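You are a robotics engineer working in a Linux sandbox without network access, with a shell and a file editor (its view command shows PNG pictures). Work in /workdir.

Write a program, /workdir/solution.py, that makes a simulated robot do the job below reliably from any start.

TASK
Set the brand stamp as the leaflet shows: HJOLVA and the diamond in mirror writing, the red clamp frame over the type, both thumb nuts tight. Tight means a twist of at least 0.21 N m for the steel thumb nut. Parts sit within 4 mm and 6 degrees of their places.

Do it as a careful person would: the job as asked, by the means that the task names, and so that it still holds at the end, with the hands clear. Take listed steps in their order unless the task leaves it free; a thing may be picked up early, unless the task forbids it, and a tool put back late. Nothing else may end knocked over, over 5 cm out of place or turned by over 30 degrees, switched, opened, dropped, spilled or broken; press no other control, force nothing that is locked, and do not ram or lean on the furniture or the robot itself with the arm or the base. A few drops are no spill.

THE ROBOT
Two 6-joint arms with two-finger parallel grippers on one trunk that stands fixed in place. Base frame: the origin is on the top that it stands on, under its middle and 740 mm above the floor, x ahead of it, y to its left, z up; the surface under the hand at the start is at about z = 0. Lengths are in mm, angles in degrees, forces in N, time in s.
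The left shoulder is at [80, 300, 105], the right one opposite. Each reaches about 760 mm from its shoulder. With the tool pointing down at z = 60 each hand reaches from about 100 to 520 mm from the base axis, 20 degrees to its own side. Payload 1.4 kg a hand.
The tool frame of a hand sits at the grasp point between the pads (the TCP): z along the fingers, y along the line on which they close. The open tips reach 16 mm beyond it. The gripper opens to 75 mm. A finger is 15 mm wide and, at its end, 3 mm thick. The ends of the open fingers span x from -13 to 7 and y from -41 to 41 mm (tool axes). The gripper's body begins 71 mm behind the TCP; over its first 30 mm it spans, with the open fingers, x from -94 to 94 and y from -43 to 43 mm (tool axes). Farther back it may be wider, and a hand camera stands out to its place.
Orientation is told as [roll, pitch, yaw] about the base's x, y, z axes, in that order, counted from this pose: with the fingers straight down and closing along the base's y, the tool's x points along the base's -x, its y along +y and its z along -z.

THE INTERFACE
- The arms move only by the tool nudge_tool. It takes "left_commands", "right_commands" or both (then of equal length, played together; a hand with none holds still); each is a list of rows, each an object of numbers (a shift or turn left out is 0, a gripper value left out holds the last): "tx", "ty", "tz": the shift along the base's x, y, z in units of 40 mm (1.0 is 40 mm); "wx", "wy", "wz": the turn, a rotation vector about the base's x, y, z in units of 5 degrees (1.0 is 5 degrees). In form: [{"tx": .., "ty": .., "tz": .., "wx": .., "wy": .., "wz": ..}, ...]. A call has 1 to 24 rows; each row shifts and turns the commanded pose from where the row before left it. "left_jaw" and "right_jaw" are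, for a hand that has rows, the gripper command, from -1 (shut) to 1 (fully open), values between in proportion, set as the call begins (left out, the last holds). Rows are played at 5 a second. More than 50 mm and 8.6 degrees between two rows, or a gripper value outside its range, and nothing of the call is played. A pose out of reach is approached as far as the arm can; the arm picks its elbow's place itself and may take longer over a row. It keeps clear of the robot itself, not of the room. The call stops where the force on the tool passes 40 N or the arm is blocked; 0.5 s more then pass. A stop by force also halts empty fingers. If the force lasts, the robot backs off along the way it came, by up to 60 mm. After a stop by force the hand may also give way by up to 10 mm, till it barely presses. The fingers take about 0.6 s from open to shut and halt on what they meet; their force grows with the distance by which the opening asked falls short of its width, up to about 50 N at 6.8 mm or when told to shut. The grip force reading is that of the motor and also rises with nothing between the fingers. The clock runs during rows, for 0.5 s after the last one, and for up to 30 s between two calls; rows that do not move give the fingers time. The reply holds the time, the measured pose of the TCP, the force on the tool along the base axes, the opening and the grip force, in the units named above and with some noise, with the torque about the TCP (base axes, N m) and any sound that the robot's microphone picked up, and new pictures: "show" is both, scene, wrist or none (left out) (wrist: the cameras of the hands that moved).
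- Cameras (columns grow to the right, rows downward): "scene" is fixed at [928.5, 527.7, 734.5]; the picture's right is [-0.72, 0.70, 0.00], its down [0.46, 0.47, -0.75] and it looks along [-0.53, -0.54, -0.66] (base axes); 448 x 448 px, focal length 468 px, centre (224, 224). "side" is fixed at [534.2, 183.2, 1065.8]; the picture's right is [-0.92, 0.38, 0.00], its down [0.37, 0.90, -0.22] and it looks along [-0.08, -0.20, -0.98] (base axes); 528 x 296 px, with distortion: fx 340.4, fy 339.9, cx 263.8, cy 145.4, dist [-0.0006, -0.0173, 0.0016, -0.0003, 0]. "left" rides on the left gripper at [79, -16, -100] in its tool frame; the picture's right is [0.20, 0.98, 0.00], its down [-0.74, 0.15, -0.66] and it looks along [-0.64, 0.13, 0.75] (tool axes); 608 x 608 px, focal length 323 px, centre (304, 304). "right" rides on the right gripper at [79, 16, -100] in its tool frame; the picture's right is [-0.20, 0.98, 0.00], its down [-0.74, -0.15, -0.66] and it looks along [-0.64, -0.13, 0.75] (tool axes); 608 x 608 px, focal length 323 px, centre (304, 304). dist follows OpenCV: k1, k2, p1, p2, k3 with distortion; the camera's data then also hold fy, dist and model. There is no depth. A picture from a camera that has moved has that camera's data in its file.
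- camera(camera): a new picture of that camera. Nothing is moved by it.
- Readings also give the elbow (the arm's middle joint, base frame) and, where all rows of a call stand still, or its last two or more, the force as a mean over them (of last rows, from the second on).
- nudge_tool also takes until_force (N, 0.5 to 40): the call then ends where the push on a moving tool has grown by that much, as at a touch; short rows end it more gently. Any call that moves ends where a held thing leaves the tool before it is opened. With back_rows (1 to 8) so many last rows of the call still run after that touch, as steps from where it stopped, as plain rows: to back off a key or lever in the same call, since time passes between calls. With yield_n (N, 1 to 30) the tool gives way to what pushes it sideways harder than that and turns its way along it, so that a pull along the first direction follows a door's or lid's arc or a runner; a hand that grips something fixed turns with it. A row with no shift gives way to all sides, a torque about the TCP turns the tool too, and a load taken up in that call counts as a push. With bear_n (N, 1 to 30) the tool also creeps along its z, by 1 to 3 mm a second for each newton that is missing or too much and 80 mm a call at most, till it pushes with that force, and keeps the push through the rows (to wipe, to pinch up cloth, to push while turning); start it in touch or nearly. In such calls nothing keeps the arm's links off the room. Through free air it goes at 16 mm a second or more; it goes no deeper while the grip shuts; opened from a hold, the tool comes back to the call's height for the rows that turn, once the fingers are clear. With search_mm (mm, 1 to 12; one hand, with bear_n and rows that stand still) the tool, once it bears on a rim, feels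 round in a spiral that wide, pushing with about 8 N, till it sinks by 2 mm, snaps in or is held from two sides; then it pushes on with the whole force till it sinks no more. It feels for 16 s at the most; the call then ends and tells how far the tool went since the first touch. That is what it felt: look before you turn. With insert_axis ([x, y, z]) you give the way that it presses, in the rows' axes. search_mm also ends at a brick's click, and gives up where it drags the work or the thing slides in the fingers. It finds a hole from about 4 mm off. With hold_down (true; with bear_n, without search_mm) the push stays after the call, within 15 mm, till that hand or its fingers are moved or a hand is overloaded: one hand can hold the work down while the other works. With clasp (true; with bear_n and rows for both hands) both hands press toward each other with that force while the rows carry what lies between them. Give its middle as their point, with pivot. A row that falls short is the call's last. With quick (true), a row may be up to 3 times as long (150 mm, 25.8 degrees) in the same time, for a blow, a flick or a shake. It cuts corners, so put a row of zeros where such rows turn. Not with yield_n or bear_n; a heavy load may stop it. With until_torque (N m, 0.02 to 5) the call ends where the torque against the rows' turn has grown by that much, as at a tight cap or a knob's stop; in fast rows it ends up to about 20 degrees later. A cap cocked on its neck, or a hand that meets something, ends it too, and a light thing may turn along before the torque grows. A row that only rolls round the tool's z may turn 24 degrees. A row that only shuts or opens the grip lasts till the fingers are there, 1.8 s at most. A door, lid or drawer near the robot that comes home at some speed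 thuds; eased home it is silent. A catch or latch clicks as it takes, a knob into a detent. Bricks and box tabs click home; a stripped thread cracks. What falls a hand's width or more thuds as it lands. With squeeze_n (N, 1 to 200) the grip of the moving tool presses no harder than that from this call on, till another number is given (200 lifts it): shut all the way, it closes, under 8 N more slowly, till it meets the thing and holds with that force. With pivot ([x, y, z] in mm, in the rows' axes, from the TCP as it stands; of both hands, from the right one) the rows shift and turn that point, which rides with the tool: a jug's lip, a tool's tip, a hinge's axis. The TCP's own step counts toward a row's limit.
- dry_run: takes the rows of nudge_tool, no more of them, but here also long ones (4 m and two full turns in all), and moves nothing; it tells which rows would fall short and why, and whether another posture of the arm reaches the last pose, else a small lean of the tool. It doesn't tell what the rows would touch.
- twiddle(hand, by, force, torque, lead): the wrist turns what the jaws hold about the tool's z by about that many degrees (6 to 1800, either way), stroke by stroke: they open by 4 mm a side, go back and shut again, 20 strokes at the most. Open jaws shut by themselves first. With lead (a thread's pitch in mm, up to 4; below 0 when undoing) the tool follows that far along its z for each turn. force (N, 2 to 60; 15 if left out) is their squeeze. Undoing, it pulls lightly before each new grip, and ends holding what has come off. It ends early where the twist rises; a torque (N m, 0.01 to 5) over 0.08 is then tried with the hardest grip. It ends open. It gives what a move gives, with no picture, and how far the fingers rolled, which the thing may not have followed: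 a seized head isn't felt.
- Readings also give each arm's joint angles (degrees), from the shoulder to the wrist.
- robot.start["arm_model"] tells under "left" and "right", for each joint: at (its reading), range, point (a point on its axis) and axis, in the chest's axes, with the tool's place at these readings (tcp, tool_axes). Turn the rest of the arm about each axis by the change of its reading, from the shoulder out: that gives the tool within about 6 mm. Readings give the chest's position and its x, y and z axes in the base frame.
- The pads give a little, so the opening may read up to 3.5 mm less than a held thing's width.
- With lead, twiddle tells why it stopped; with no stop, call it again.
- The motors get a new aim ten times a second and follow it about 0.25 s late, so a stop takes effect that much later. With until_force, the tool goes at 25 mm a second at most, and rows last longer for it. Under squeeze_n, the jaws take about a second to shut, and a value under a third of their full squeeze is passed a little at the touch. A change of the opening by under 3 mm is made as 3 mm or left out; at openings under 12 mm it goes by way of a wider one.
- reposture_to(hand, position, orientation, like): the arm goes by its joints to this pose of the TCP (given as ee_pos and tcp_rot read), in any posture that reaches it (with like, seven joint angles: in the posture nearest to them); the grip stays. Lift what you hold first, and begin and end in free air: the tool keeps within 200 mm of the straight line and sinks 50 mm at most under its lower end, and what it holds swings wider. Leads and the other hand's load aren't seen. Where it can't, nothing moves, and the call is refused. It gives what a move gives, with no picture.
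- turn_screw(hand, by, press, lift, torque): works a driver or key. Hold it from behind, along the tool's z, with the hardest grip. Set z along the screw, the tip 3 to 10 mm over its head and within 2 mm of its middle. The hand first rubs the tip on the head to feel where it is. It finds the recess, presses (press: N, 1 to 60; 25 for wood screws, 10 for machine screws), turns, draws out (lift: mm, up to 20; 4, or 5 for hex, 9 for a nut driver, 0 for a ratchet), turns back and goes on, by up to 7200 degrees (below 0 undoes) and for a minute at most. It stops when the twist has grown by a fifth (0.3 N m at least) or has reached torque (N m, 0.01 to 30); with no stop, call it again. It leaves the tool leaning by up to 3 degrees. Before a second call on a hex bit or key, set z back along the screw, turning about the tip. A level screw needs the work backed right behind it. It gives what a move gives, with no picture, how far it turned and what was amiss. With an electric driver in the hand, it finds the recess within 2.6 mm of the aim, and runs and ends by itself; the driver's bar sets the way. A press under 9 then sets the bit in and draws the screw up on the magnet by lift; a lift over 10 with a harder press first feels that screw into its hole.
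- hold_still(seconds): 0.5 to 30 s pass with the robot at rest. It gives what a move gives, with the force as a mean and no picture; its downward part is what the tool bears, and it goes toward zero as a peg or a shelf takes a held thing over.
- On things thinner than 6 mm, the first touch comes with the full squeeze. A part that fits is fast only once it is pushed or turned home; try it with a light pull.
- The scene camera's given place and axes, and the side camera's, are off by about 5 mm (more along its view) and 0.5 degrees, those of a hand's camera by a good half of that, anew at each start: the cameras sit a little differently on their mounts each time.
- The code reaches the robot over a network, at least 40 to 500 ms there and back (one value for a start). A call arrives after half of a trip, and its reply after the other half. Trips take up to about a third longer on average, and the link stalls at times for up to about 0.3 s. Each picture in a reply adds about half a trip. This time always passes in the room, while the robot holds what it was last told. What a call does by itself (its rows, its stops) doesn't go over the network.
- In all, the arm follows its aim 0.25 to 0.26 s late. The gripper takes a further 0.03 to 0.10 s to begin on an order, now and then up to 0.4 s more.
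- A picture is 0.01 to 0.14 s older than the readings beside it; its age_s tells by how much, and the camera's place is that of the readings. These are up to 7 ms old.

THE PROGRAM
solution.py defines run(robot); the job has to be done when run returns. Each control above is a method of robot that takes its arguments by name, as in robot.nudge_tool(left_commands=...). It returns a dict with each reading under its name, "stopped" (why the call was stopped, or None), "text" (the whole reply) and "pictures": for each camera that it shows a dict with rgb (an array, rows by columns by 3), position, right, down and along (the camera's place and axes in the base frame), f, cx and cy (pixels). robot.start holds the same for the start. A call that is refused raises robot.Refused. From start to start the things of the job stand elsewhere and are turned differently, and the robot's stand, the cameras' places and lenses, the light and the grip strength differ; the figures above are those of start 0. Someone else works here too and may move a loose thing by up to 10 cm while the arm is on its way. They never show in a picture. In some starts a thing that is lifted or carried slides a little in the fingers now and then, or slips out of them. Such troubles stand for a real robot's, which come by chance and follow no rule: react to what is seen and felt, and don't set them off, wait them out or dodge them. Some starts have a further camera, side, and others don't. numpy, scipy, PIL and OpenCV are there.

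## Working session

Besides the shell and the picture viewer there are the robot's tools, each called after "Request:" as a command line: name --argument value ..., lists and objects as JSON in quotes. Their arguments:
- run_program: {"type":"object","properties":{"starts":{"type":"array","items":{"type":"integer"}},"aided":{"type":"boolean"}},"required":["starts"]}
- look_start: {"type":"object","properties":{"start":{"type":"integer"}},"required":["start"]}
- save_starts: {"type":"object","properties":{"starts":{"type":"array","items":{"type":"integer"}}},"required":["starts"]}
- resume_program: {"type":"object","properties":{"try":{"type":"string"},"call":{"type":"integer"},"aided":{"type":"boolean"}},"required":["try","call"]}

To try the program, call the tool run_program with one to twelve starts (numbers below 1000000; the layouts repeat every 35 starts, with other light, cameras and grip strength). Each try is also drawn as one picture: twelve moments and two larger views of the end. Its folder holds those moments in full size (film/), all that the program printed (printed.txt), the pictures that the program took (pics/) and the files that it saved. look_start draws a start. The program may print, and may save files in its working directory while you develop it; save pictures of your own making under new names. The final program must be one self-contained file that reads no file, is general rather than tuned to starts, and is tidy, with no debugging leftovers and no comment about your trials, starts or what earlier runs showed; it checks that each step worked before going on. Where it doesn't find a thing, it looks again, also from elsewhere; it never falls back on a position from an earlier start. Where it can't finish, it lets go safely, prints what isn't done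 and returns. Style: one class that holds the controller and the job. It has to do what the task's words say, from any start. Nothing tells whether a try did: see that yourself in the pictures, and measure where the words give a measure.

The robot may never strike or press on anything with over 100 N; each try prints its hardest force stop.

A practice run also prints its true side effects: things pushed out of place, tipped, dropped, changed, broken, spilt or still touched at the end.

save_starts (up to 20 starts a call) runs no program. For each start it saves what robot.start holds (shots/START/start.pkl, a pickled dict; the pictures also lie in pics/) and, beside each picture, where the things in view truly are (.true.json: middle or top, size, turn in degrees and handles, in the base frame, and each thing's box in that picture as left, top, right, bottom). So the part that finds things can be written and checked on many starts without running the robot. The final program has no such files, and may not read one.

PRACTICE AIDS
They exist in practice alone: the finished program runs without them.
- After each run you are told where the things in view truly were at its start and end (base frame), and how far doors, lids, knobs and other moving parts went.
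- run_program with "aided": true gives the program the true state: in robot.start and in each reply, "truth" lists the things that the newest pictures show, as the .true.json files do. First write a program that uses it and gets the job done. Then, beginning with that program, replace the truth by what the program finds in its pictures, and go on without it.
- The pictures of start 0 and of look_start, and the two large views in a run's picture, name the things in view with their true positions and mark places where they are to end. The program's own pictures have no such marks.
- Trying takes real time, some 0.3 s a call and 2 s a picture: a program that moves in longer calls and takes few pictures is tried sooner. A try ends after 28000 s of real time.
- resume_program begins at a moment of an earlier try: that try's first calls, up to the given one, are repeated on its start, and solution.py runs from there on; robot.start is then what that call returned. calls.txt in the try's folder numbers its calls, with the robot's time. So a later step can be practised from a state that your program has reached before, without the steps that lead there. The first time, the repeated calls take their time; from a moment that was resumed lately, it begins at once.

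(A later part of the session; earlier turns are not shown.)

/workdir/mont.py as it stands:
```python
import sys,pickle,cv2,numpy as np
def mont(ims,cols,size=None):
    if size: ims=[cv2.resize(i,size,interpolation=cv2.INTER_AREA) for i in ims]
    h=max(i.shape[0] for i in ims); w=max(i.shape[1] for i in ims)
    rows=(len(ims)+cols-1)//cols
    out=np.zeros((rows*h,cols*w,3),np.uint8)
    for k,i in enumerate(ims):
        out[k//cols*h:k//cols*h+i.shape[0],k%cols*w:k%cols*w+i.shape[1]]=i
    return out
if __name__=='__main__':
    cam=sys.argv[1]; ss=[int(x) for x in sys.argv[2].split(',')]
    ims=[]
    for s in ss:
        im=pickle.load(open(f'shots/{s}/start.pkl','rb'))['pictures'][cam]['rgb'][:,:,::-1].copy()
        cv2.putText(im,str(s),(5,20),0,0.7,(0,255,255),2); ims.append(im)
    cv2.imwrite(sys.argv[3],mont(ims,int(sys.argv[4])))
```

View /workdir/v/a.png

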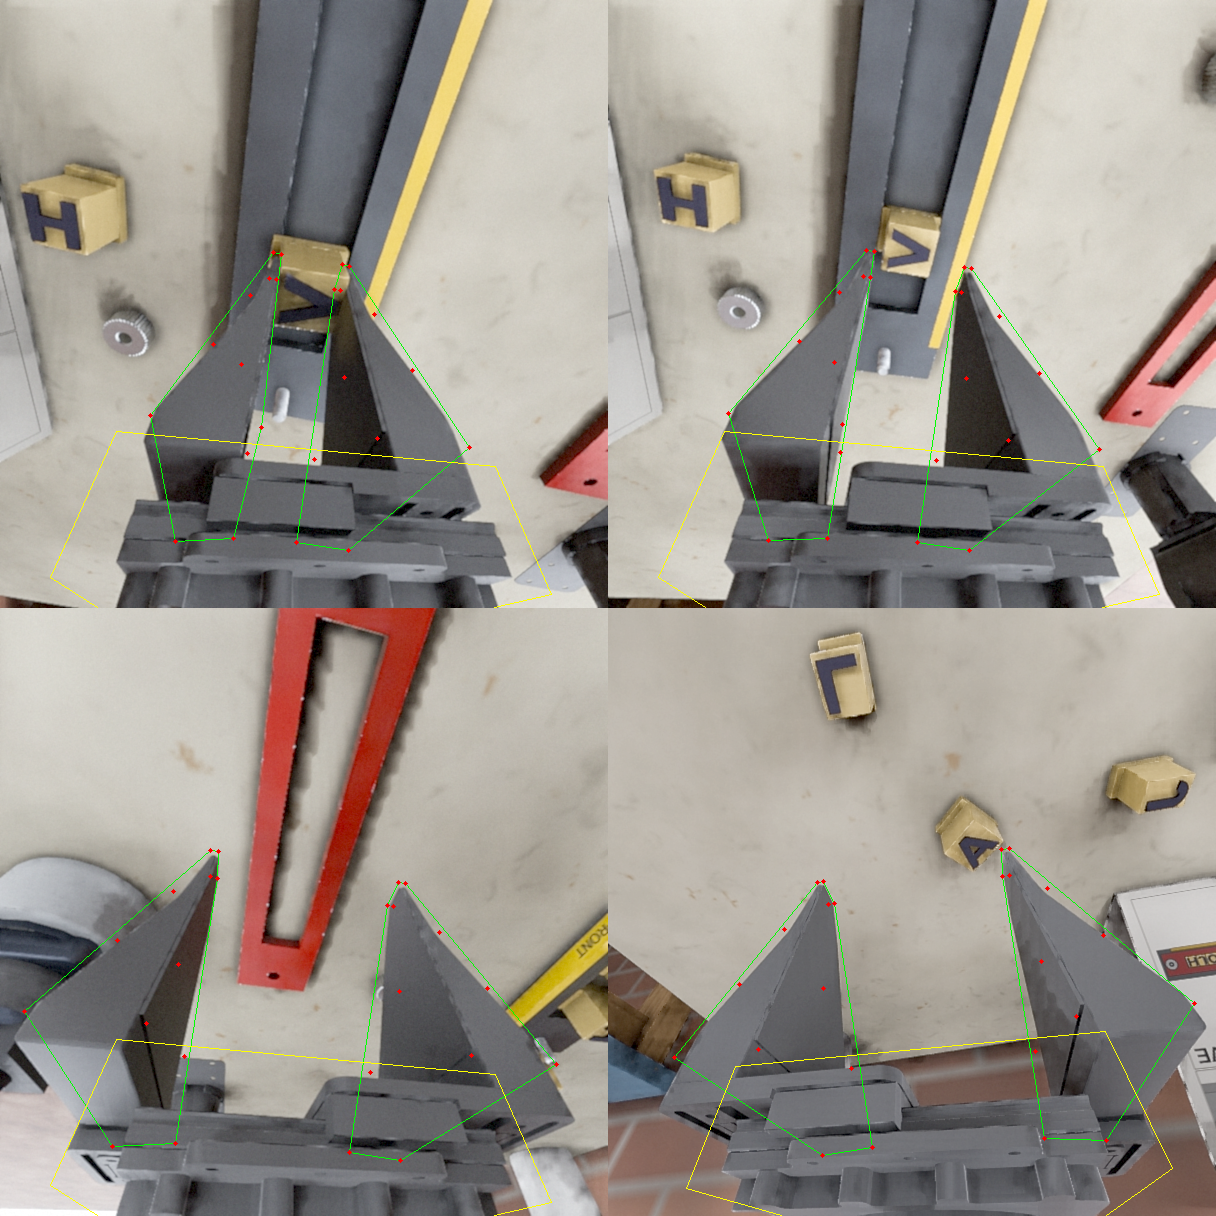

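```bash
cd /workdir && ls && wc -l src/* && cat src/a_math.py src/b_arm.py
```

```text
all.pkl
base.py
cams.pkl
chasefits.pkl
crop.py
data.py
e1.py
e2.py
e3.py
e4.py
e5.py
e6.py
e7.py
e8.py
fit.py
hand.pkl
jbase.py
kin.py
lib.py
m.py
mont.py
pics
prep.py
prep2.py
runs
shots
solution.py
src
start0
t1.py
t10.py
t11.py
t12.py
t13.py
t14.py
t15.py
t16.py
t16b.py
t2.py
t3.py
t4.py
t5.py
t6.py
t7.py
t8.py
t9.py
tab.py
v
vis.py
   74 src/a_math.py
   87 src/b_arm.py
  225 src/c_shapes.py
   84 src/e_room.py
  470 total
from collections import namedtuple

import cv2
import numpy as np
from scipy.spatial.transform import Rotation


# ---------------------------------------------------------------- poses (4 x 4, mm and degrees)
def norm(v):
    return np.linalg.norm(v, axis=-1)


def unit(v):
    return v / np.maximum(norm(v), 1e-9)[..., None]


def pose_of(rotation, position):
    rotation, position = np.asarray(rotation, float), np.asarray(position, float)
    pose = np.zeros(np.broadcast_shapes(rotation.shape[:-2], position.shape[:-1]) + (4, 4))
    pose[..., :3, :3], pose[..., :3, 3], pose[..., 3, 3] = rotation, position, 1
    return pose


def shift(x=0., y=0., z=0.):
    return pose_of(np.eye(3), np.stack(np.broadcast_arrays(x, y, z), -1))


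def turn(axis, degrees):
    """A turn about the x (0), y (1) or z (2) axis."""
    angle = np.radians(np.asarray(degrees, float))
    pose, j, k = np.zeros(angle.shape + (4, 4)), (axis + 1) % 3, (axis + 2) % 3
    pose[..., axis, axis] = pose[..., 3, 3] = 1
    pose[..., j, j] = pose[..., k, k] = np.cos(angle)
    pose[..., k, j], pose[..., j, k] = np.sin(angle), -np.sin(angle)
    return pose


def planar(x, y, yaw):
    return shift(x, y) @ turn(2, yaw)


def yaw_of(pose):
    return np.degrees(np.arctan2(pose[..., 1, 0], pose[..., 0, 0]))


def inv(pose):
    back = np.swapaxes(pose[..., :3, :3], -1, -2)
    return pose_of(back, -(back @ pose[..., :3, 3:])[..., 0])


def app(pose, points):
    place = pose[..., None, :3, 3] if pose.ndim > 2 else pose[:3, 3]
    return np.asarray(points, float) @ np.swapaxes(pose[..., :3, :3], -1, -2) + place


def twist(step):
    """The pose of a shift and a rotation vector."""
    step = np.asarray(step, float)
    return pose_of(Rotation.from_rotvec(step[..., 3:], degrees=True).as_matrix(), step[..., :3])


def untwist(pose):
    return np.concatenate([pose[..., :3, 3], Rotation.from_matrix(pose[..., :3, :3]).as_rotvec(degrees=True)], -1)


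def between(a, b, count):
    """Evenly spaced poses on the straight way from a to b, without a."""
    return a @ twist(np.linspace(0, 1, count + 1)[1:, None] * untwist(inv(a) @ b))


def grid(*axes):
    return np.stack(np.meshgrid(*axes, indexing="ij"), -1).reshape(-1, len(axes)).astype(float)


# ---------------------------------------------------------------- the arms
SIDE = {"left": 1, "right": -1}
DOWN = turn(1, 180)
TOOL = shift(166.4, 0, -44) @ turn(1, 90)
MOUNT = {"left": twist([78.8, -16.2, -99.8, -34.357, -27.962, 74.714]),
         "right": twist([78.8, 16.2, -99.8, -29.513, -36.254, 96.824])}
LOW, HIGH = np.array([-115., -35, 4, -88, -88, -118]), np.array([115., 112, 160, 88, 88, 118])
AXES = 2, 1, 1, 1, 2, 0
LINK_MASS = 1.24, .85, .46, .35, .6
LINK_CENTRE = (0, 0, 132), (120, 0, 50), (55, 0, 25), (0, 0, 0), (70, 0, -10)
STIFFNESS = np.radians([80, 80, 80, 10, 10, 10])          # N m a degree
FRICTION = np.array([.36, .3, 1.1, .82, .87, .73])        # degrees by which a joint trails its aim
FRICTION_BY_LOAD = np.array([0, .12, 0, 0, 0, 0])
DROOP = np.array([0, .025, .03, .2, 1, 0])                # degrees a N m that the readings show
BEND = np.array([0, .04, .04, .42, 1.22, .19])            # degrees a N m that they do not show
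PLAY = np.array([.18, .06, .02, .04, .06, .08])

# An arm's calibration: joint zeros (6), shift (3) and tilt (2) of its foot, shift (3) and turn (3) of its camera.
CALIBRATION = np.array([0, .35, 0, 0, 0, 0, 0, 0, 0, 0, -.9, 0, 0, 0, 0, 0, 0])
CALIBRATION_SD = np.array([.5, .5, .4, 2, 1.5, 3.5, 12, 12, 6, .35, .4, 2.2, 2.2, 3.5, .2, .2, .2])


def links(side, q):
    q = np.asarray(q, float)
    frames = [shift(60, 300 * SIDE[side], 105) @ turn(2, q[..., 0])]
    for j, offset in enumerate([(20, 0, 0), (0, 0, 264), (245, 0, 60), (74, 0, 0), (0, 0, 0)], 1):
        frames.append(frames[-1] @ shift(*offset) @ turn(AXES[j], q[..., j] - 90 * (j == 2)))
    return frames


def forward(side, q):
    return links(side, q)[-1] @ TOOL


def inverse(side, pose):
    """Joint angles for a tool pose as the motors read it; NaN out of reach."""
    wrist = pose @ inv(TOOL)
    x, y, z = np.moveaxis(wrist[..., :3, 3] - [60, 300 * SIDE[side], 105], -1, 0)
    q0 = np.degrees(np.arctan2(y, x))
    m = turn(2, -q0) @ wrist
    pitch = np.arctan2(-m[..., 2, 0], m[..., 0, 0])
    out, up = np.hypot(x, y) - 20 - 74 * np.cos(pitch), z + 74 * np.sin(pitch)
    d, upper, fore = np.hypot(out, up), 264, np.hypot(245, 60)
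    with np.errstate(invalid="ignore"):
        q1 = np.degrees(np.arctan2(out, up) - np.arccos((d * d + upper ** 2 - fore ** 2) / (2 * d * upper)))
        q2 = np.degrees(np.arccos((d * d - upper ** 2 - fore ** 2) / (2 * upper * fore)) + np.arctan2(60, 245))
    return np.stack([q0, q1, q2, np.degrees(pitch) - q1 - q2 + 90, np.degrees(np.arcsin(np.clip(m[..., 1, 0], -1, 1))),
                     np.degrees(np.arctan2(-m[..., 1, 2], m[..., 1, 1]))], -1)


def leeway(q):
    """Degrees left to the nearest joint limit or to the stretched elbow."""
    room = np.minimum(np.minimum(q - LOW, HIGH - q).min(-1), (q[..., 2] - 22) / 2)
    return np.nan_to_num(room, nan=-99)


def torques(frames, point, force, joints=6):
    """What a force at a point does to the first joints, in N m."""
    return np.stack([(np.cross(point - f[..., :3, 3], force) * f[..., :3, AXES[j]]).sum(-1) / 1000 * (j < joints)
                     for j, f in enumerate(frames)], -1)


def own_weight(side, q):
    frames = links(side, q)
    return sum(torques(frames, (frames[k] @ shift(*centre))[..., :3, 3], [0, 0, -9.81 * mass], k + 1)
               for k, (mass, centre) in enumerate(zip(LINK_MASS, LINK_CENTRE), 1))


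def aim_for_force(side, q, force):
    """How far the aim has to lie beyond the joints for the tool to push with this force."""
    frames = links(side, q)
    return torques(frames, (frames[-1] @ TOOL)[..., :3, 3], force) / STIFFNESS


def foot_error(side, calibration):
    foot = shift(60, 300 * SIDE[side])
    return foot @ twist(np.r_[calibration[6:11], 0]) @ inv(foot)


def true_tool(side, q, calibration):
    return foot_error(side, calibration) @ forward(side, q + calibration[:6])


def true_mount(side, calibration):
    return MOUNT[side] @ twist(calibration[11:])
```

```bash
cd /workdir && cat src/c_shapes.py src/e_room.py lib.py
```

```text
# ---------------------------------------------------------------- the parts
TABLE, DARK, YELLOW, BRASS, RED, STEEL, INK = range(7)
COLOUR = np.array([[140, 140, 140], [42, 46, 58], [191, 161, 45], [160, 135, 75],
                   [130, 12, 10], [100, 105, 125], [23, 22, 45]], float)
WIDTH = {"diamond": 18, "A": 29, "V": 26, "L": 22, "O": 28, "J": 20, "H": 25}      # in the leaflet's order
EITHER_WAY_ROUND = "diamond", "O", "H", "frame"
NUTS = "nut 1", "nut 2"
FOOT, FACE, GLYPH_TOP = 17, 34.5, 36                     # a type: half its foot's length, and its heights
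POCKET_END, POCKET_SIDE, FLOOR, RIM = 85.3, 17.3, 10, 18
STUD, STUD_TOP, THREAD_START, NUT_HOME, PITCH = 120, 39, 34.5, 27, 1.25

Shape = namedtuple("Shape", "boxes cylinders ink lines middle half")


def arc(x, y, a, b, start, end, count):
    return [(x + a * np.cos(t), y + b * np.sin(t)) for t in np.radians(np.linspace(start, end, count))]


def mirrored(half):
    return half + [(-x, y) for x, y in half[::-1] if x]


def shape_of(boxes=(), cylinders=(), glyph=()):
    """A part made of boxes (x0, x1, y0, y1, z0, z1, material), upright cylinders and a raised glyph."""
    lines, ink = [], None
    for x0, x1, y0, y1, z0, z1, _ in boxes:
        lines += [[(x0, y, z), (x1, y, z)] for y in (y0, y1) for z in (z0, z1)]
        lines += [[(x, y0, z), (x, y1, z)] for x in (x0, x1) for z in (z0, z1)]
        lines += [[(x, y, z0), (x, y, z1)] for x in (x0, x1) for y in (y0, y1)]
    for x, y, r, z0, z1, _ in cylinders:
        ring = arc(x, y, r, r, 0, 360, 17 if r < 8 else 41)
        lines += [[(*a, z), (*b, z)] for a, b in zip(ring, ring[1:]) for z in ([z1] if z1 - z0 < 1 else [z0, z1])]
    if glyph:
        lines += [[(*a, z), (*b, z)] for loop in glyph for a, b in zip(loop, loop[1:] + loop[:1]) for z in (FACE, GLYPH_TOP)]
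        ink = np.zeros((641, 641), np.uint8)
        cv2.fillPoly(ink, [np.round(np.array(loop) * 320 + 5120).astype(np.int32) for loop in glyph], 1, shift=4)
    lines = np.array(lines, float)
    low, high = lines.min((0, 1)), lines.max((0, 1))
    return Shape(np.array(boxes, float), np.array(cylinders, float), ink, lines, (low + high) / 2, (high - low) / 2)


GLYPH = {
    "diamond": [mirrored([(0, 9.7), (7.1, 0), (0, -9.7)])],
    "A": [mirrored([(3.4, 10.7), (12.8, -10.7), (6.6, -10.7), (4.9, -7)]), mirrored([(0, 4.4), (3.1, -2.8)])],
    "V": [mirrored([(0, -3.9), (5.3, 10.65), (11.2, 10.65), (3.2, -10.65)])],
    "L": [[(3.2, 10.6), (9.1, 10.6), (9.1, -10.6), (-9.1, -10.6), (-9.1, -6.2), (3.2, -6.2)]],
    "O": [arc(0, 0, 12.25, 10.7, 0, 342, 20), arc(0, 0, 6.1, 6.5, 0, 336, 15)],
    "J": [[(-2.1, 10.55), (-8.3, 10.55)] + arc(-.15, -4.35, 8.15, 6.45, 180, 360, 9) + arc(.1, -4.35, 2.15, 1.9, 360, 180, 5)],
    "H": [mirrored([(4.9, 2.35), (4.9, 10.7), (10.75, 10.7), (10.75, -10.7), (4.9, -10.7), (4.9, -2.35)])],
}
SHAPE = {name: shape_of([(-w / 2, w / 2, -FOOT, FOOT, 0, 7.8, BRASS), (-w / 2, w / 2, -13, 13, 7.8, FACE, BRASS)],
                        glyph=GLYPH[name]) for name, w in WIDTH.items()}
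SHAPE["chase"] = shape_of(
    [(-142, 142, POCKET_SIDE, 37.5, 0, RIM, DARK), (-142, 142, -37.5, -POCKET_SIDE, 0, RIM, DARK),
     (-142, -POCKET_END, -POCKET_SIDE, POCKET_SIDE, 0, RIM, DARK), (POCKET_END, 142, -POCKET_SIDE, POCKET_SIDE, 0, RIM, DARK),
     (-POCKET_END, POCKET_END, -POCKET_SIDE, POCKET_SIDE, 0, FLOOR, DARK), (-110.3, 110.3, -38.5, -30.6, 4.8, 18.3, YELLOW)],
    [(x, 0, 3.9, RIM, STUD_TOP - .4, STEEL) for x in (-STUD, STUD)])
SHAPE["frame"] = shape_of(
    [(-136, 136, 13.6, 27, 0, 9, RED), (-136, 136, -27, -13.6, 0, 9, RED),
     (-136, -86, -13.6, 13.6, 0, 9, RED), (86, 136, -13.6, 13.6, 0, 9, RED)],
    [(x, 0, 4.6, 9, 9.02, DARK) for x in (-STUD, STUD)])
SHAPE.update(dict.fromkeys(NUTS, shape_of(cylinders=[(0, 0, 14, 0, 12, STEEL), (0, 0, 4.4, 12, 12.02, INK)])))


def hit(shape, eye, rays):
    """Depth, material and face where each ray first meets a shape."""
    rays = np.where(np.abs(rays) < 1e-9, 1e-9, rays)
    hits = []
    for box in shape.boxes:
        a, b = (box[0:6:2] - eye) / rays, (box[1:6:2] - eye) / rays
        enter = np.minimum(a, b)
        hits.append((enter.max(1), enter.max(1) < np.maximum(a, b).min(1), box[6], enter.argmax(1)))
    for x, y, r, z0, z1, material in shape.cylinders:
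        off = eye[:2] - [x, y]
        a, b = (rays[:, :2] ** 2).sum(1), rays[:, :2] @ off
        root = np.sqrt(np.maximum(b * b - a * (off @ off - r * r), 0))
        caps = (np.array([[z0], [z1]]) - eye[2]) / rays[:, 2]
        t = np.maximum((-b - root) / a, caps.min(0))
        hits.append((t, t < np.minimum((root - b) / a, caps.max(0)), material, np.where(t > caps.min(0), 3, 2)))
    for z in () if shape.ink is None else (FACE + .01, GLYPH_TOP):
        t = (z - eye[2]) / rays[:, 2]
        x, y = np.clip(np.round((eye[:2] + t[:, None] * rays[:, :2]) * 20 + 320), 0, 640).astype(int).T
        hits.append((t, shape.ink[y, x] > 0, INK, np.full(len(rays), 2)))
    depth = np.array([np.where(met & (t > 0), t, np.inf) for t, met, _, _ in hits])
    first, every = depth.argmin(0), np.arange(len(rays))
    return depth[first, every], np.array([h[2] for h in hits], int)[first], np.array([h[3] for h in hits])[first, every]


def edge_points(shape, eye, step):
    """Points and directions along all edges, spaced by the angle `step` as seen from `eye`."""
    lines = [shape.lines]
    for x, y, r, z0, z1, _ in shape.cylinders:
        toward = np.arctan2(eye[1] - y, eye[0] - x)
        spread = np.arccos(r / max(r, np.hypot(eye[1] - y, eye[0] - x)))
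        lines += [[[(x + r * np.cos(a), y + r * np.sin(a), z) for z in (z0, z1)]]
                  for a in (toward - spread, toward + spread) if z1 - z0 >= 1]
    lines = np.concatenate(lines)
    along = lines[:, 1] - lines[:, 0]
    count = np.clip(norm(along) / (step * norm(lines.mean(1) - eye)), 1, 70).astype(int)
    i = np.repeat(np.arange(len(lines)), count)
    t = (np.arange(len(i)) - (np.cumsum(count) - count)[i] + .5) / count[i]
    return lines[i, 0] + t[:, None] * along[i], unit(along)[i]


# ---------------------------------------------------------------- fitting a part's edges to a wrist picture
FOCAL, CENTRE, SIZE = 322.7, 303.5, 608
View = namedtuple("View", "side joints image free")
Fit = namedtuple("Fit", "pose info quality count")


def contrast_table():
    """For each pair of materials, the colour direction in which their common edge shows."""
    step = COLOUR[None] - COLOUR[:, None]
    for m in (YELLOW, BRASS, RED, STEEL):
        step[TABLE, m] -= step[TABLE, m].mean()
        step[m, TABLE] = -step[TABLE, m]
    step = unit(step)
    step[[TABLE, STEEL], [STEEL, TABLE]] *= 2.5
    return step


CONTRAST = contrast_table()


def project(points):
    return points[..., :2] / np.maximum(points[..., 2:], 1e-3) * FOCAL + CENTRE


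def rays_of(pixels):
    return np.concatenate([(pixels - CENTRE) / FOCAL, np.ones_like(pixels[..., :1], float)], -1)


def lookup(image, pixels):
    """The picture's values at a table of pixel positions; zero outside it."""
    return cv2.remap(image, np.clip(pixels, -9, 2 * SIZE).astype(np.float32), None, cv2.INTER_LINEAR)


def inside(mask, pixels):
    x, y = np.moveaxis(np.clip(np.round(pixels), 0, SIZE - 1).astype(int), -1, 0)
    return mask[y, x] & (np.abs(pixels - CENTRE) < CENTRE - 4).all(-1)


def cast(scene, pixels):
    """What each pixel would show of a scene of (shape, pose in the camera) pairs."""
    rays = rays_of(pixels)
    depth, material, face = np.full(len(rays), 1e5), np.full(len(rays), TABLE), np.full(len(rays), -1)
    for shape, pose in scene:
        near = np.nonzero(norm(np.cross(rays, app(pose, shape.middle))) < norm(shape.half) * norm(rays))[0]
        if len(near):
            back = inv(pose)
            t, m, f = hit(shape, back[:3, 3], rays[near] @ back[:3, :3].T)
            first = t < depth[near]
            depth[near[first]], material[near[first]], face[near[first]] = t[first], m[first], f[first]
    return depth, material, face


def visible_edges(view, shape, pose, others):
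    """Edge points in view: their places on the part, normals in the picture and materials on both sides."""
    points, along = edge_points(shape, inv(pose)[:3, 3], 4 / FOCAL)
    seen = app(pose, points)
    pixels = project(seen)
    tangent = project(app(pose, points + .1 * along)) - pixels
    ok = (seen[:, 2] > 25) & inside(view.free, pixels) & (norm(tangent) * seen[:, 2] > .02 * FOCAL)
    points, seen, pixels, normal = points[ok], seen[ok], pixels[ok], unit(tangent[ok])[:, ::-1] * [-1, 1]
    probes = np.vstack([pixels + k * normal for k in (-2.5, -.3, .3, 2.5)])
    z, m, f = (a.reshape(4, -1) for a in cast([(shape, pose), *others], probes))
    ok = (np.abs(np.minimum(z[1], z[2]) - seen[:, 2]) < 1.5) & (m[0] == m[1]) & (m[2] == m[3])
    ok &= (m[1] != m[2]) | ((f[0] == f[1]) & (f[2] == f[3]) & ((f[1] != f[2]) | (np.abs(z[1] - z[2]) > 3)))
    return points[ok], normal[ok], m[1][ok], m[2][ok]


def edge_profiles(image, pixels, normal, a, b, reach):
    """How strongly the expected edge shows at each offset across it."""
    offsets = np.arange(-reach - 1, reach + 1.01, .5)
    line = np.clip(pixels[:, None] + offsets[:, None] * normal[:, None], 1.5, SIZE - 2.5)
    colours = sum(lookup(image, line + k * normal[:, None, ::-1] * [1, -1]) for k in (-1.3, 0, 1.3)) / 3
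    slope = colours[:, 4:] - colours[:, :-4]
    signed = np.maximum((slope * CONTRAST[a, b][:, None]).sum(-1), 0)
    return offsets[2:-2], np.where((a == b)[:, None], norm(slope), signed)


def nearest_peaks(offsets, profile, expected, width):
    peak = np.zeros_like(profile)
    peak[:, 1:-1] = profile[:, 1:-1] * ((profile[:, 1:-1] >= profile[:, :-2]) & (profile[:, 1:-1] > profile[:, 2:]))
    j = np.clip((peak * np.exp(-.5 * ((offsets - expected[:, None]) / width) ** 2)).argmax(1), 1, len(offsets) - 2)
    i = np.arange(len(j))
    left, top, right = profile[i, j - 1], profile[i, j], profile[i, j + 1]
    return offsets[j] + np.clip(.25 * (left - right) / np.minimum(left - 2 * top + right, -1e-6), -.5, .5), peak[i, j]


def fit_edges(view, shape, pose, spread, others=(), reaches=(8, 4, 2.5)):
    """Moves a part's pose in the camera, by about `spread` at most, until its edges lie on the picture's."""
    start, prior = pose, np.diag(1 / np.square(spread, dtype=float))
    for reach in reaches:
        points, normal, a, b = visible_edges(view, shape, pose, others)
        if (a != b).sum() < 10:
            return None
        trust = np.where(a == b, .2, 1) * np.where((points[:, 2] < .1) & (a + b == DARK + TABLE), .1, 1)
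        first = project(app(pose, points))
        offsets, profile = edge_profiles(view.image, first, normal, a, b, reach + 1)
        for k in (1, .7, .5, .35):
            seen = app(pose, points)
            now = ((project(seen) - first) * normal).sum(1)
            found, strength = nearest_peaks(offsets, profile, now, reach * k)
            miss = found - now
            weights = trust * strength ** 2 / (strength ** 2 + 200) / (1 + (miss / (.35 * reach * k + .4)) ** 2)
            slope = np.c_[normal, -(normal * seen[:, :2]).sum(1) / seen[:, 2]] * (FOCAL / seen[:, 2:]) @ pose[:3, :3]
            jacobian = np.c_[slope, np.radians(np.cross(points, slope))]
            info = (jacobian.T * weights) @ jacobian
            pull = jacobian.T @ (weights * miss) - prior @ untwist(inv(start) @ pose)
            pose = pose @ twist(np.linalg.solve(info + prior, pull))
    good = ((np.abs(miss) < 1.3) & (strength > 9))[trust == 1]
    return Fit(pose, info, good.sum() / max(len(good), 1), len(good))


def fit_weight(fit, shape):
    """The matrix that turns a fit's error, as a twist of the part, into standard deviations."""
    eye = inv(fit.pose)[:3, 3] - shape.middle
    pixel = norm(eye) / FOCAL
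    spread = .5 * np.linalg.inv(fit.info / (1 + fit.count / 60) + 1e-4 * np.eye(6))
    spread[:3, :3] += np.outer(eye, eye) * (.15 * pixel / min(norm(shape.half), 60)) ** 2
    spread += np.diag(np.square([.25 + .3 * pixel] * 3 + [.12] * 3))
    return np.linalg.cholesky(np.linalg.inv(spread)).T


# ---------------------------------------------------------------- keeping clear of things
POLE, POLE_RADIUS, POLE_FOOT = np.array([-10, 0]), 32, (56, 70)          # the trunk's mast and its foot
LEAFLET_HALF, LEAFLET_FRONT, LEAFLET_TOP, LEAFLET_LEAN = 211, 99, 265, 30

# Balls (x, y, z, radius) that fill the hand and the arm's links.
FINGER = np.array([(x, r, z, r) for z, r, xs in [
    (13.5, 2.5, (-4, 4.5)), (5, 3, (-12, -4, 4)), (-5, 4, (-21, -9, 3)), (-18, 6, (-33, -15, 2)),
    (-34, 9, (-48, -24, 0)), (-55, 14, (-80, -55, -28, -4))] for x in xs])
PALM = np.array([(x, y, -78, 18) for x in (-80, -44, -8) for y in (-29, 0, 29)] + [(-44, 0, z, 35) for z in (-108, -140, -172)]
                + [(15, -4, -118, 15), (48, -10, -118, 15), (87, -17, -110, 26)], float)
LINK_BALLS = {0: np.array([(0, 0, -40, 55.)]), 1: np.array([(0, 0, z, 48.) for z in (60, 130, 200)]),
              2: np.array([(0, 0, 0, 52.), (45, 0, 55, 42), (110, 0, 60, 42), (180, 0, 60, 42)]),
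              3: np.array([(0, 0, 0, 45.), (30, 0, 45, 42), (74, 0, 58, 46)])}

Room = namedtuple("Room", "boxes leaflet balls floor")


def placed(pose, balls):
    points = app(pose, balls[:, :3])
    return np.concatenate([points, np.broadcast_to(balls[:, 3:], points.shape[:-1] + (1,))], -1)


def hand_balls(side, opening):
    finger = FINGER + [0, opening / 2, 0, 0]
    return np.vstack([finger, finger * [1, -1, 1, 1], PALM * [1, SIDE[side], 1, 1]])


def part_balls(name):
    """Balls that fill a part, in its own frame."""
    middle, half = SHAPE[name].middle, SHAPE[name].half
    radius = min(half.min(), 8)
    counts = np.ceil((half - radius) / 9).astype(int) + 1
    points = grid(*[np.linspace(m - h + radius, m + h - radius, n) for m, h, n in zip(middle, half, counts)])
    return np.c_[points, np.full(len(points), radius)]


def arm_balls(side, q, calibration, hand):
    foot = foot_error(side, calibration)
    frames = [foot @ f for f in links(side, q + calibration[:6])]
    return np.concatenate([placed(frames[k], balls) for k, balls in LINK_BALLS.items()] + [placed(frames[-1] @ TOOL, hand)], -2)


def solids(name, pose):
    """The boxes (world to box, half sizes) that a part fills."""
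    if name == "chase":
        boxes = [(0, 0, RIM / 2, 142, 38, RIM / 2)] + [(x, 0, STUD_TOP / 2, 4, 4, STUD_TOP / 2) for x in (-STUD, STUD)]
    elif name in WIDTH:
        boxes = [(0, 0, 4, WIDTH[name] / 2, FOOT, 4), (0, 0, 17.5, WIDTH[name] / 2, 13, 17.5)]
    else:
        boxes = [(*SHAPE[name].middle, *SHAPE[name].half)]
    return [(inv(pose @ shift(*box[:3])), np.array(box[3:])) for box in boxes]


def box_distance(points, half):
    over = np.abs(points) - half
    return norm(np.maximum(over, 0)) + np.minimum(over.max(-1), 0)


def leaflet_distance(leaflet, points):
    x, y, z = np.moveaxis(app(inv(leaflet), points), -1, 0)
    lean = np.radians(LEAFLET_LEAN)
    face = z * np.sin(lean) - (y + LEAFLET_FRONT) * np.cos(lean)
    past = np.maximum(np.maximum(face, z - LEAFLET_TOP), y - LEAFLET_FRONT)
    beside = np.abs(x) - LEAFLET_HALF
    return np.where((past > 0) & (beside > 0), np.hypot(past, beside), np.maximum(past, beside))


def clearance(balls, room):
    """The least gap between each set of balls and the room, up to 40 mm."""
    points, radius = balls[..., :3], balls[..., 3]
    mast = norm(points[..., :2] - POLE)
    gap = np.minimum(mast - POLE_RADIUS, np.maximum(mast - POLE_FOOT[0], points[..., 2] - POLE_FOOT[1])) - 10
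    gap = np.minimum(gap, points[..., 2] - room.floor)
    if room.leaflet is not None:
        gap = np.minimum(gap, leaflet_distance(room.leaflet, points) - 12)
    low = points[..., 2] - radius < 90
    for back, half in room.boxes:
        gap[low] = np.minimum(gap[low], box_distance(app(back, points[low]), half))
    if room.balls is not None:
        square = (points ** 2).sum(-1)[..., None] - 2 * points @ room.balls[:, :3].T + (room.balls[:, :3] ** 2).sum(1)
        gap = np.minimum(gap, (np.sqrt(np.maximum(square, 0)) - room.balls[:, 3]).min(-1) - 25)
    return np.minimum((gap - radius).min(-1), 40)


import glob,pickle,json,sys
for _f in sorted(glob.glob('/workdir/src/[a-e]_*.py')): exec(compile(open(_f).read(),_f,'exec'))
from mont import mont
np.set_printoptions(precision=2,suppress=True,linewidth=190)
def tname(t): 
    n=t['name'].replace('letter ','').replace(' type','').replace('steel thumb ','').replace('stamp ','').replace('clamp ','')
    return n.upper() if len(n)==1 else n
def truths(lst):
    out={}
    for t in lst:
        n=tname(t)
        if n=='nut': n='nut 2' if 'nut 1' in out else 'nut 1'
        out[n]=planar(*t['centre'][:2],t['yaw'])@shift(0,.5*(n=='chase'),0)
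    return out
```

```bash
cd /workdir && cat jbase.py; echo ------; cat e8.py
```

```text
import pickle
CAL={'left': [0.19, 0.12, -0.21, 1.23, -1.09, -2.4, 6.57, 3.62, -1.23, 0.05, -0.51, -2.49, -2.6, 4.5, 0.04, 0.08, 0.13], 'right': [-0.46, 0.06, 0.15, -1.95, 1.25, 2.0, -5.55, -2.39, 1.98, -0.21, -0.63, -0.16, -1.69, 2.48, 0.05, -0.1, -0.07]}
np.set_printoptions(precision=2,suppress=True,linewidth=170)
class J:
    def __init__(s,robot):
        s.robot=robot;s.reply=robot.start;s.cal={h:np.array(c) for h,c in CAL.items()};s.aim={};s.lean={h:np.zeros(6) for h in SIDE};s.load={h:0 for h in SIDE};s.goal={}
    def read(s,h): return inverse(h,pose_of(Rotation.from_euler('xyz',s.reply[h+'_tcp_rot'],degrees=True).as_matrix()@DOWN[:3,:3],s.reply[h+'_ee_pos']))
    def q(s,h):
        q=s.read(h);return q+BEND*own_weight(h,q)-PLAY*np.tanh((s.aim[h]-q)/.3)
    def tool(s,h): return true_tool(h,s.q(h),s.cal[h])
    def joints(s,h,T): return inverse(h,inv(foot_error(h,s.cal[h]))@T)-s.cal[h][:6]
    def sync(s,h,q=None):
        q=s.read(h) if q is None else q;T=forward(h,q)
        s.reply=s.robot.reposture_to(hand=h,position=T[:3,3].tolist(),orientation=Rotation.from_matrix(T[:3,:3]@DOWN[:3,:3].T).as_euler('xyz',degrees=True).tolist())
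        s.aim[h]=q;s.goal[h]=s.q(h);s.lean[h]=np.zeros(6)
    def play(s,h,aims,grip=None,show=None,**kw):
        a=np.vstack([s.aim[h],aims]);T=forward(h,a);d=untwist(inv(T[:-1])@T[1:]);n=(np.maximum(norm(d[:,:3])/45,norm(d[:,3:])/8.4)).astype(int)+1
        aims=np.vstack([np.linspace(p,q,k+1)[1:] for p,q,k in zip(a,a[1:],n)])
        T=forward(h,np.vstack([s.aim[h],aims]));d=np.c_[np.diff(T[:,:3,3],axis=0)/40,untwist(T[1:]@inv(T[:-1]))[:,3:]/5]
        if grip is not None: kw[h+'_jaw']=grip/37.5-1
        for i in range(0,len(d),24):
            if show and i+24>=len(d): kw['show']=show
            s.reply=s.robot.nudge_tool(**{h+'_commands':[dict(zip(('tx','ty','tz','wx','wy','wz'),r)) for r in d[i:i+24].tolist()]},**kw)
            s.aim[h]=aims[min(i+23,len(d)-1)]
            if s.reply['stopped']: print('STOP',s.reply['stopped']);break
    def aimfor(s,h,q,lean,force=(0,0,0)):
        w=own_weight(h,q)
        return q-(BEND+DROOP)*w+lean*(FRICTION+PLAY+FRICTION_BY_LOAD*np.abs(w))+aim_for_force(h,q,np.asarray(force,float)+[0,0,s.load[h]])
    def glide(s,h,Q,force=(0,0,0),rest=1,**kw):
        assert leeway(Q).min()>-50,Q
        L=[];l=s.lean[h]
        for dq in np.diff(np.vstack([s.goal[h],Q]),axis=0): l=np.clip(l+dq/.15,-1,1);L.append(l)
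        A=s.aimfor(h,Q,np.array(L),force);s.lean[h]=l;s.goal[h]=Q[-1]
        s.play(h,np.vstack([A]+[A[-1]]*rest),**kw)
    def move(s,h,q,**kw):
        q0=s.goal[h];T=forward(h,np.linspace(q0,q,20));st=untwist(inv(T[:-1])@T[1:]);n=int(max(norm(st[:,:3]).max()*19/26,norm(st[:,3:]).max()*19/5))+2
        t=np.linspace(0,1,n+1)[1:,None];t=t-.3*np.sin(2*np.pi*t)/(2*np.pi);s.glide(h,q0+t*(q-q0),**kw)
    def line(s,h,T,step=6,**kw):
        T0=true_tool(h,s.goal[h],s.cal[h]);d=untwist(inv(T0)@T);s.glide(h,s.joints(h,between(T0,T,int(max(norm(d[:3]),norm(d[3:])*3)/step)+1)),**kw)
    def miss(s,h):
        T=true_tool(h,s.goal[h],s.cal[h]);A=s.tool(h);return np.r_[(A-T)[:3,3],untwist(A@inv(T))[3:]]
    def settle(s,h,tol=.8,n=8,v=False):
        for k in range(n):
            m=s.miss(h)
            if v: print('   settle',k,m,s.goal[h]-s.q(h))
            if norm(m[:2])<tol and abs(m[2])<2*tol and norm(m[3:])<tol: return
            e=s.goal[h]-s.q(h);off=np.abs(e)>[.08,.2,.2,.15,.2,.3];sg=np.sign(e)
            base=s.aimfor(h,s.goal[h],sg);same=sg==np.sign(s.aim[h]-s.read(h))
            new=np.where(same,sg*np.maximum(sg*s.aim[h]+np.clip(np.abs(e)*.7,.12,3),sg*base-.4),base-.15*sg)
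            s.lean[h]=np.where(off,sg,s.lean[h]);s.play(h,np.array([np.where(off,new,s.aim[h])]*2))
        if v: print('   settle end',s.miss(h))
    def say(s,h,tag,F=None):
        r=s.reply;T=s.tool(h) if F is None else F(s.tool(h))
        print('%-8s'%tag,'%.0f'%r['t'],untwist(T),'miss',s.miss(h)[:3].round(1),'F',r[h+'_ft_force'],'w',r[h+'_width'],r[h+'_gripper_force'])
    def truth(s):
        r=s.robot.camera(camera='side');return {t['name'].replace('letter ','').replace(' type',''):t for t in r['truth']}
def grasp(flip,lean,z=26,x=0): return shift(x,0,z)@turn(2,180*flip)@DOWN@turn(1,-lean)@shift(3,0,-5)
def best(j,h,poses,leans=(0,-10,10,-20,20,-30,30,40),z=26):
    for lean in leans:
        for flip in (0,1):
            G=grasp(flip,lean,z)
            if all(leeway(j.joints(h,shift(z=dz)@P@G))>3 for P in poses for dz in (0,50)): print('grasp',flip,lean);return G
    raise RuntimeError('no grasp')
C=planar(380.5,50,-90)
------
def run(robot):
    j=J(robot)
    for h in SIDE: j.sync(h)
    h='left'
    tr=lambda:[(t['centre'],t['yaw'],t['tilt']) for t in robot.camera(camera='left')['truth'] if 'chase' in t['name']]
    P=C@shift(-120,0,0);G=best(j,h,[P,shift(0,90)@P],z=31,leans=(0,));rel=lambda T:inv(P)@T@inv(G)
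    j.move(h,j.joints(h,shift(z=55)@P@G),grip=40);j.settle(h,n=2);print(tr())
    j.line(h,P@G);j.settle(h,n=3)
    j.play(h,np.array([j.aim[h]]*5),grip=0);j.say(h,'shut',rel)
    for d in (20,40,60,90):
        j.line(h,shift(0,d)@P@G,step=3);j.say(h,'pull',rel)
    print(tr())
    j.line(h,shift(0,70)@P@G,step=3);j.say(h,'back',rel)
    for d in (10,20,30):
        j.line(h,shift(0,70,d)@P@G,step=3);j.say(h,'lift',rel)
    print(tr())
    j.line(h,shift(0,70,0)@P@G,step=3);j.say(h,'down',rel)
    j.play(h,np.array([j.aim[h]]*3),grip=40);j.line(h,shift(0,70,60)@P@G)
```

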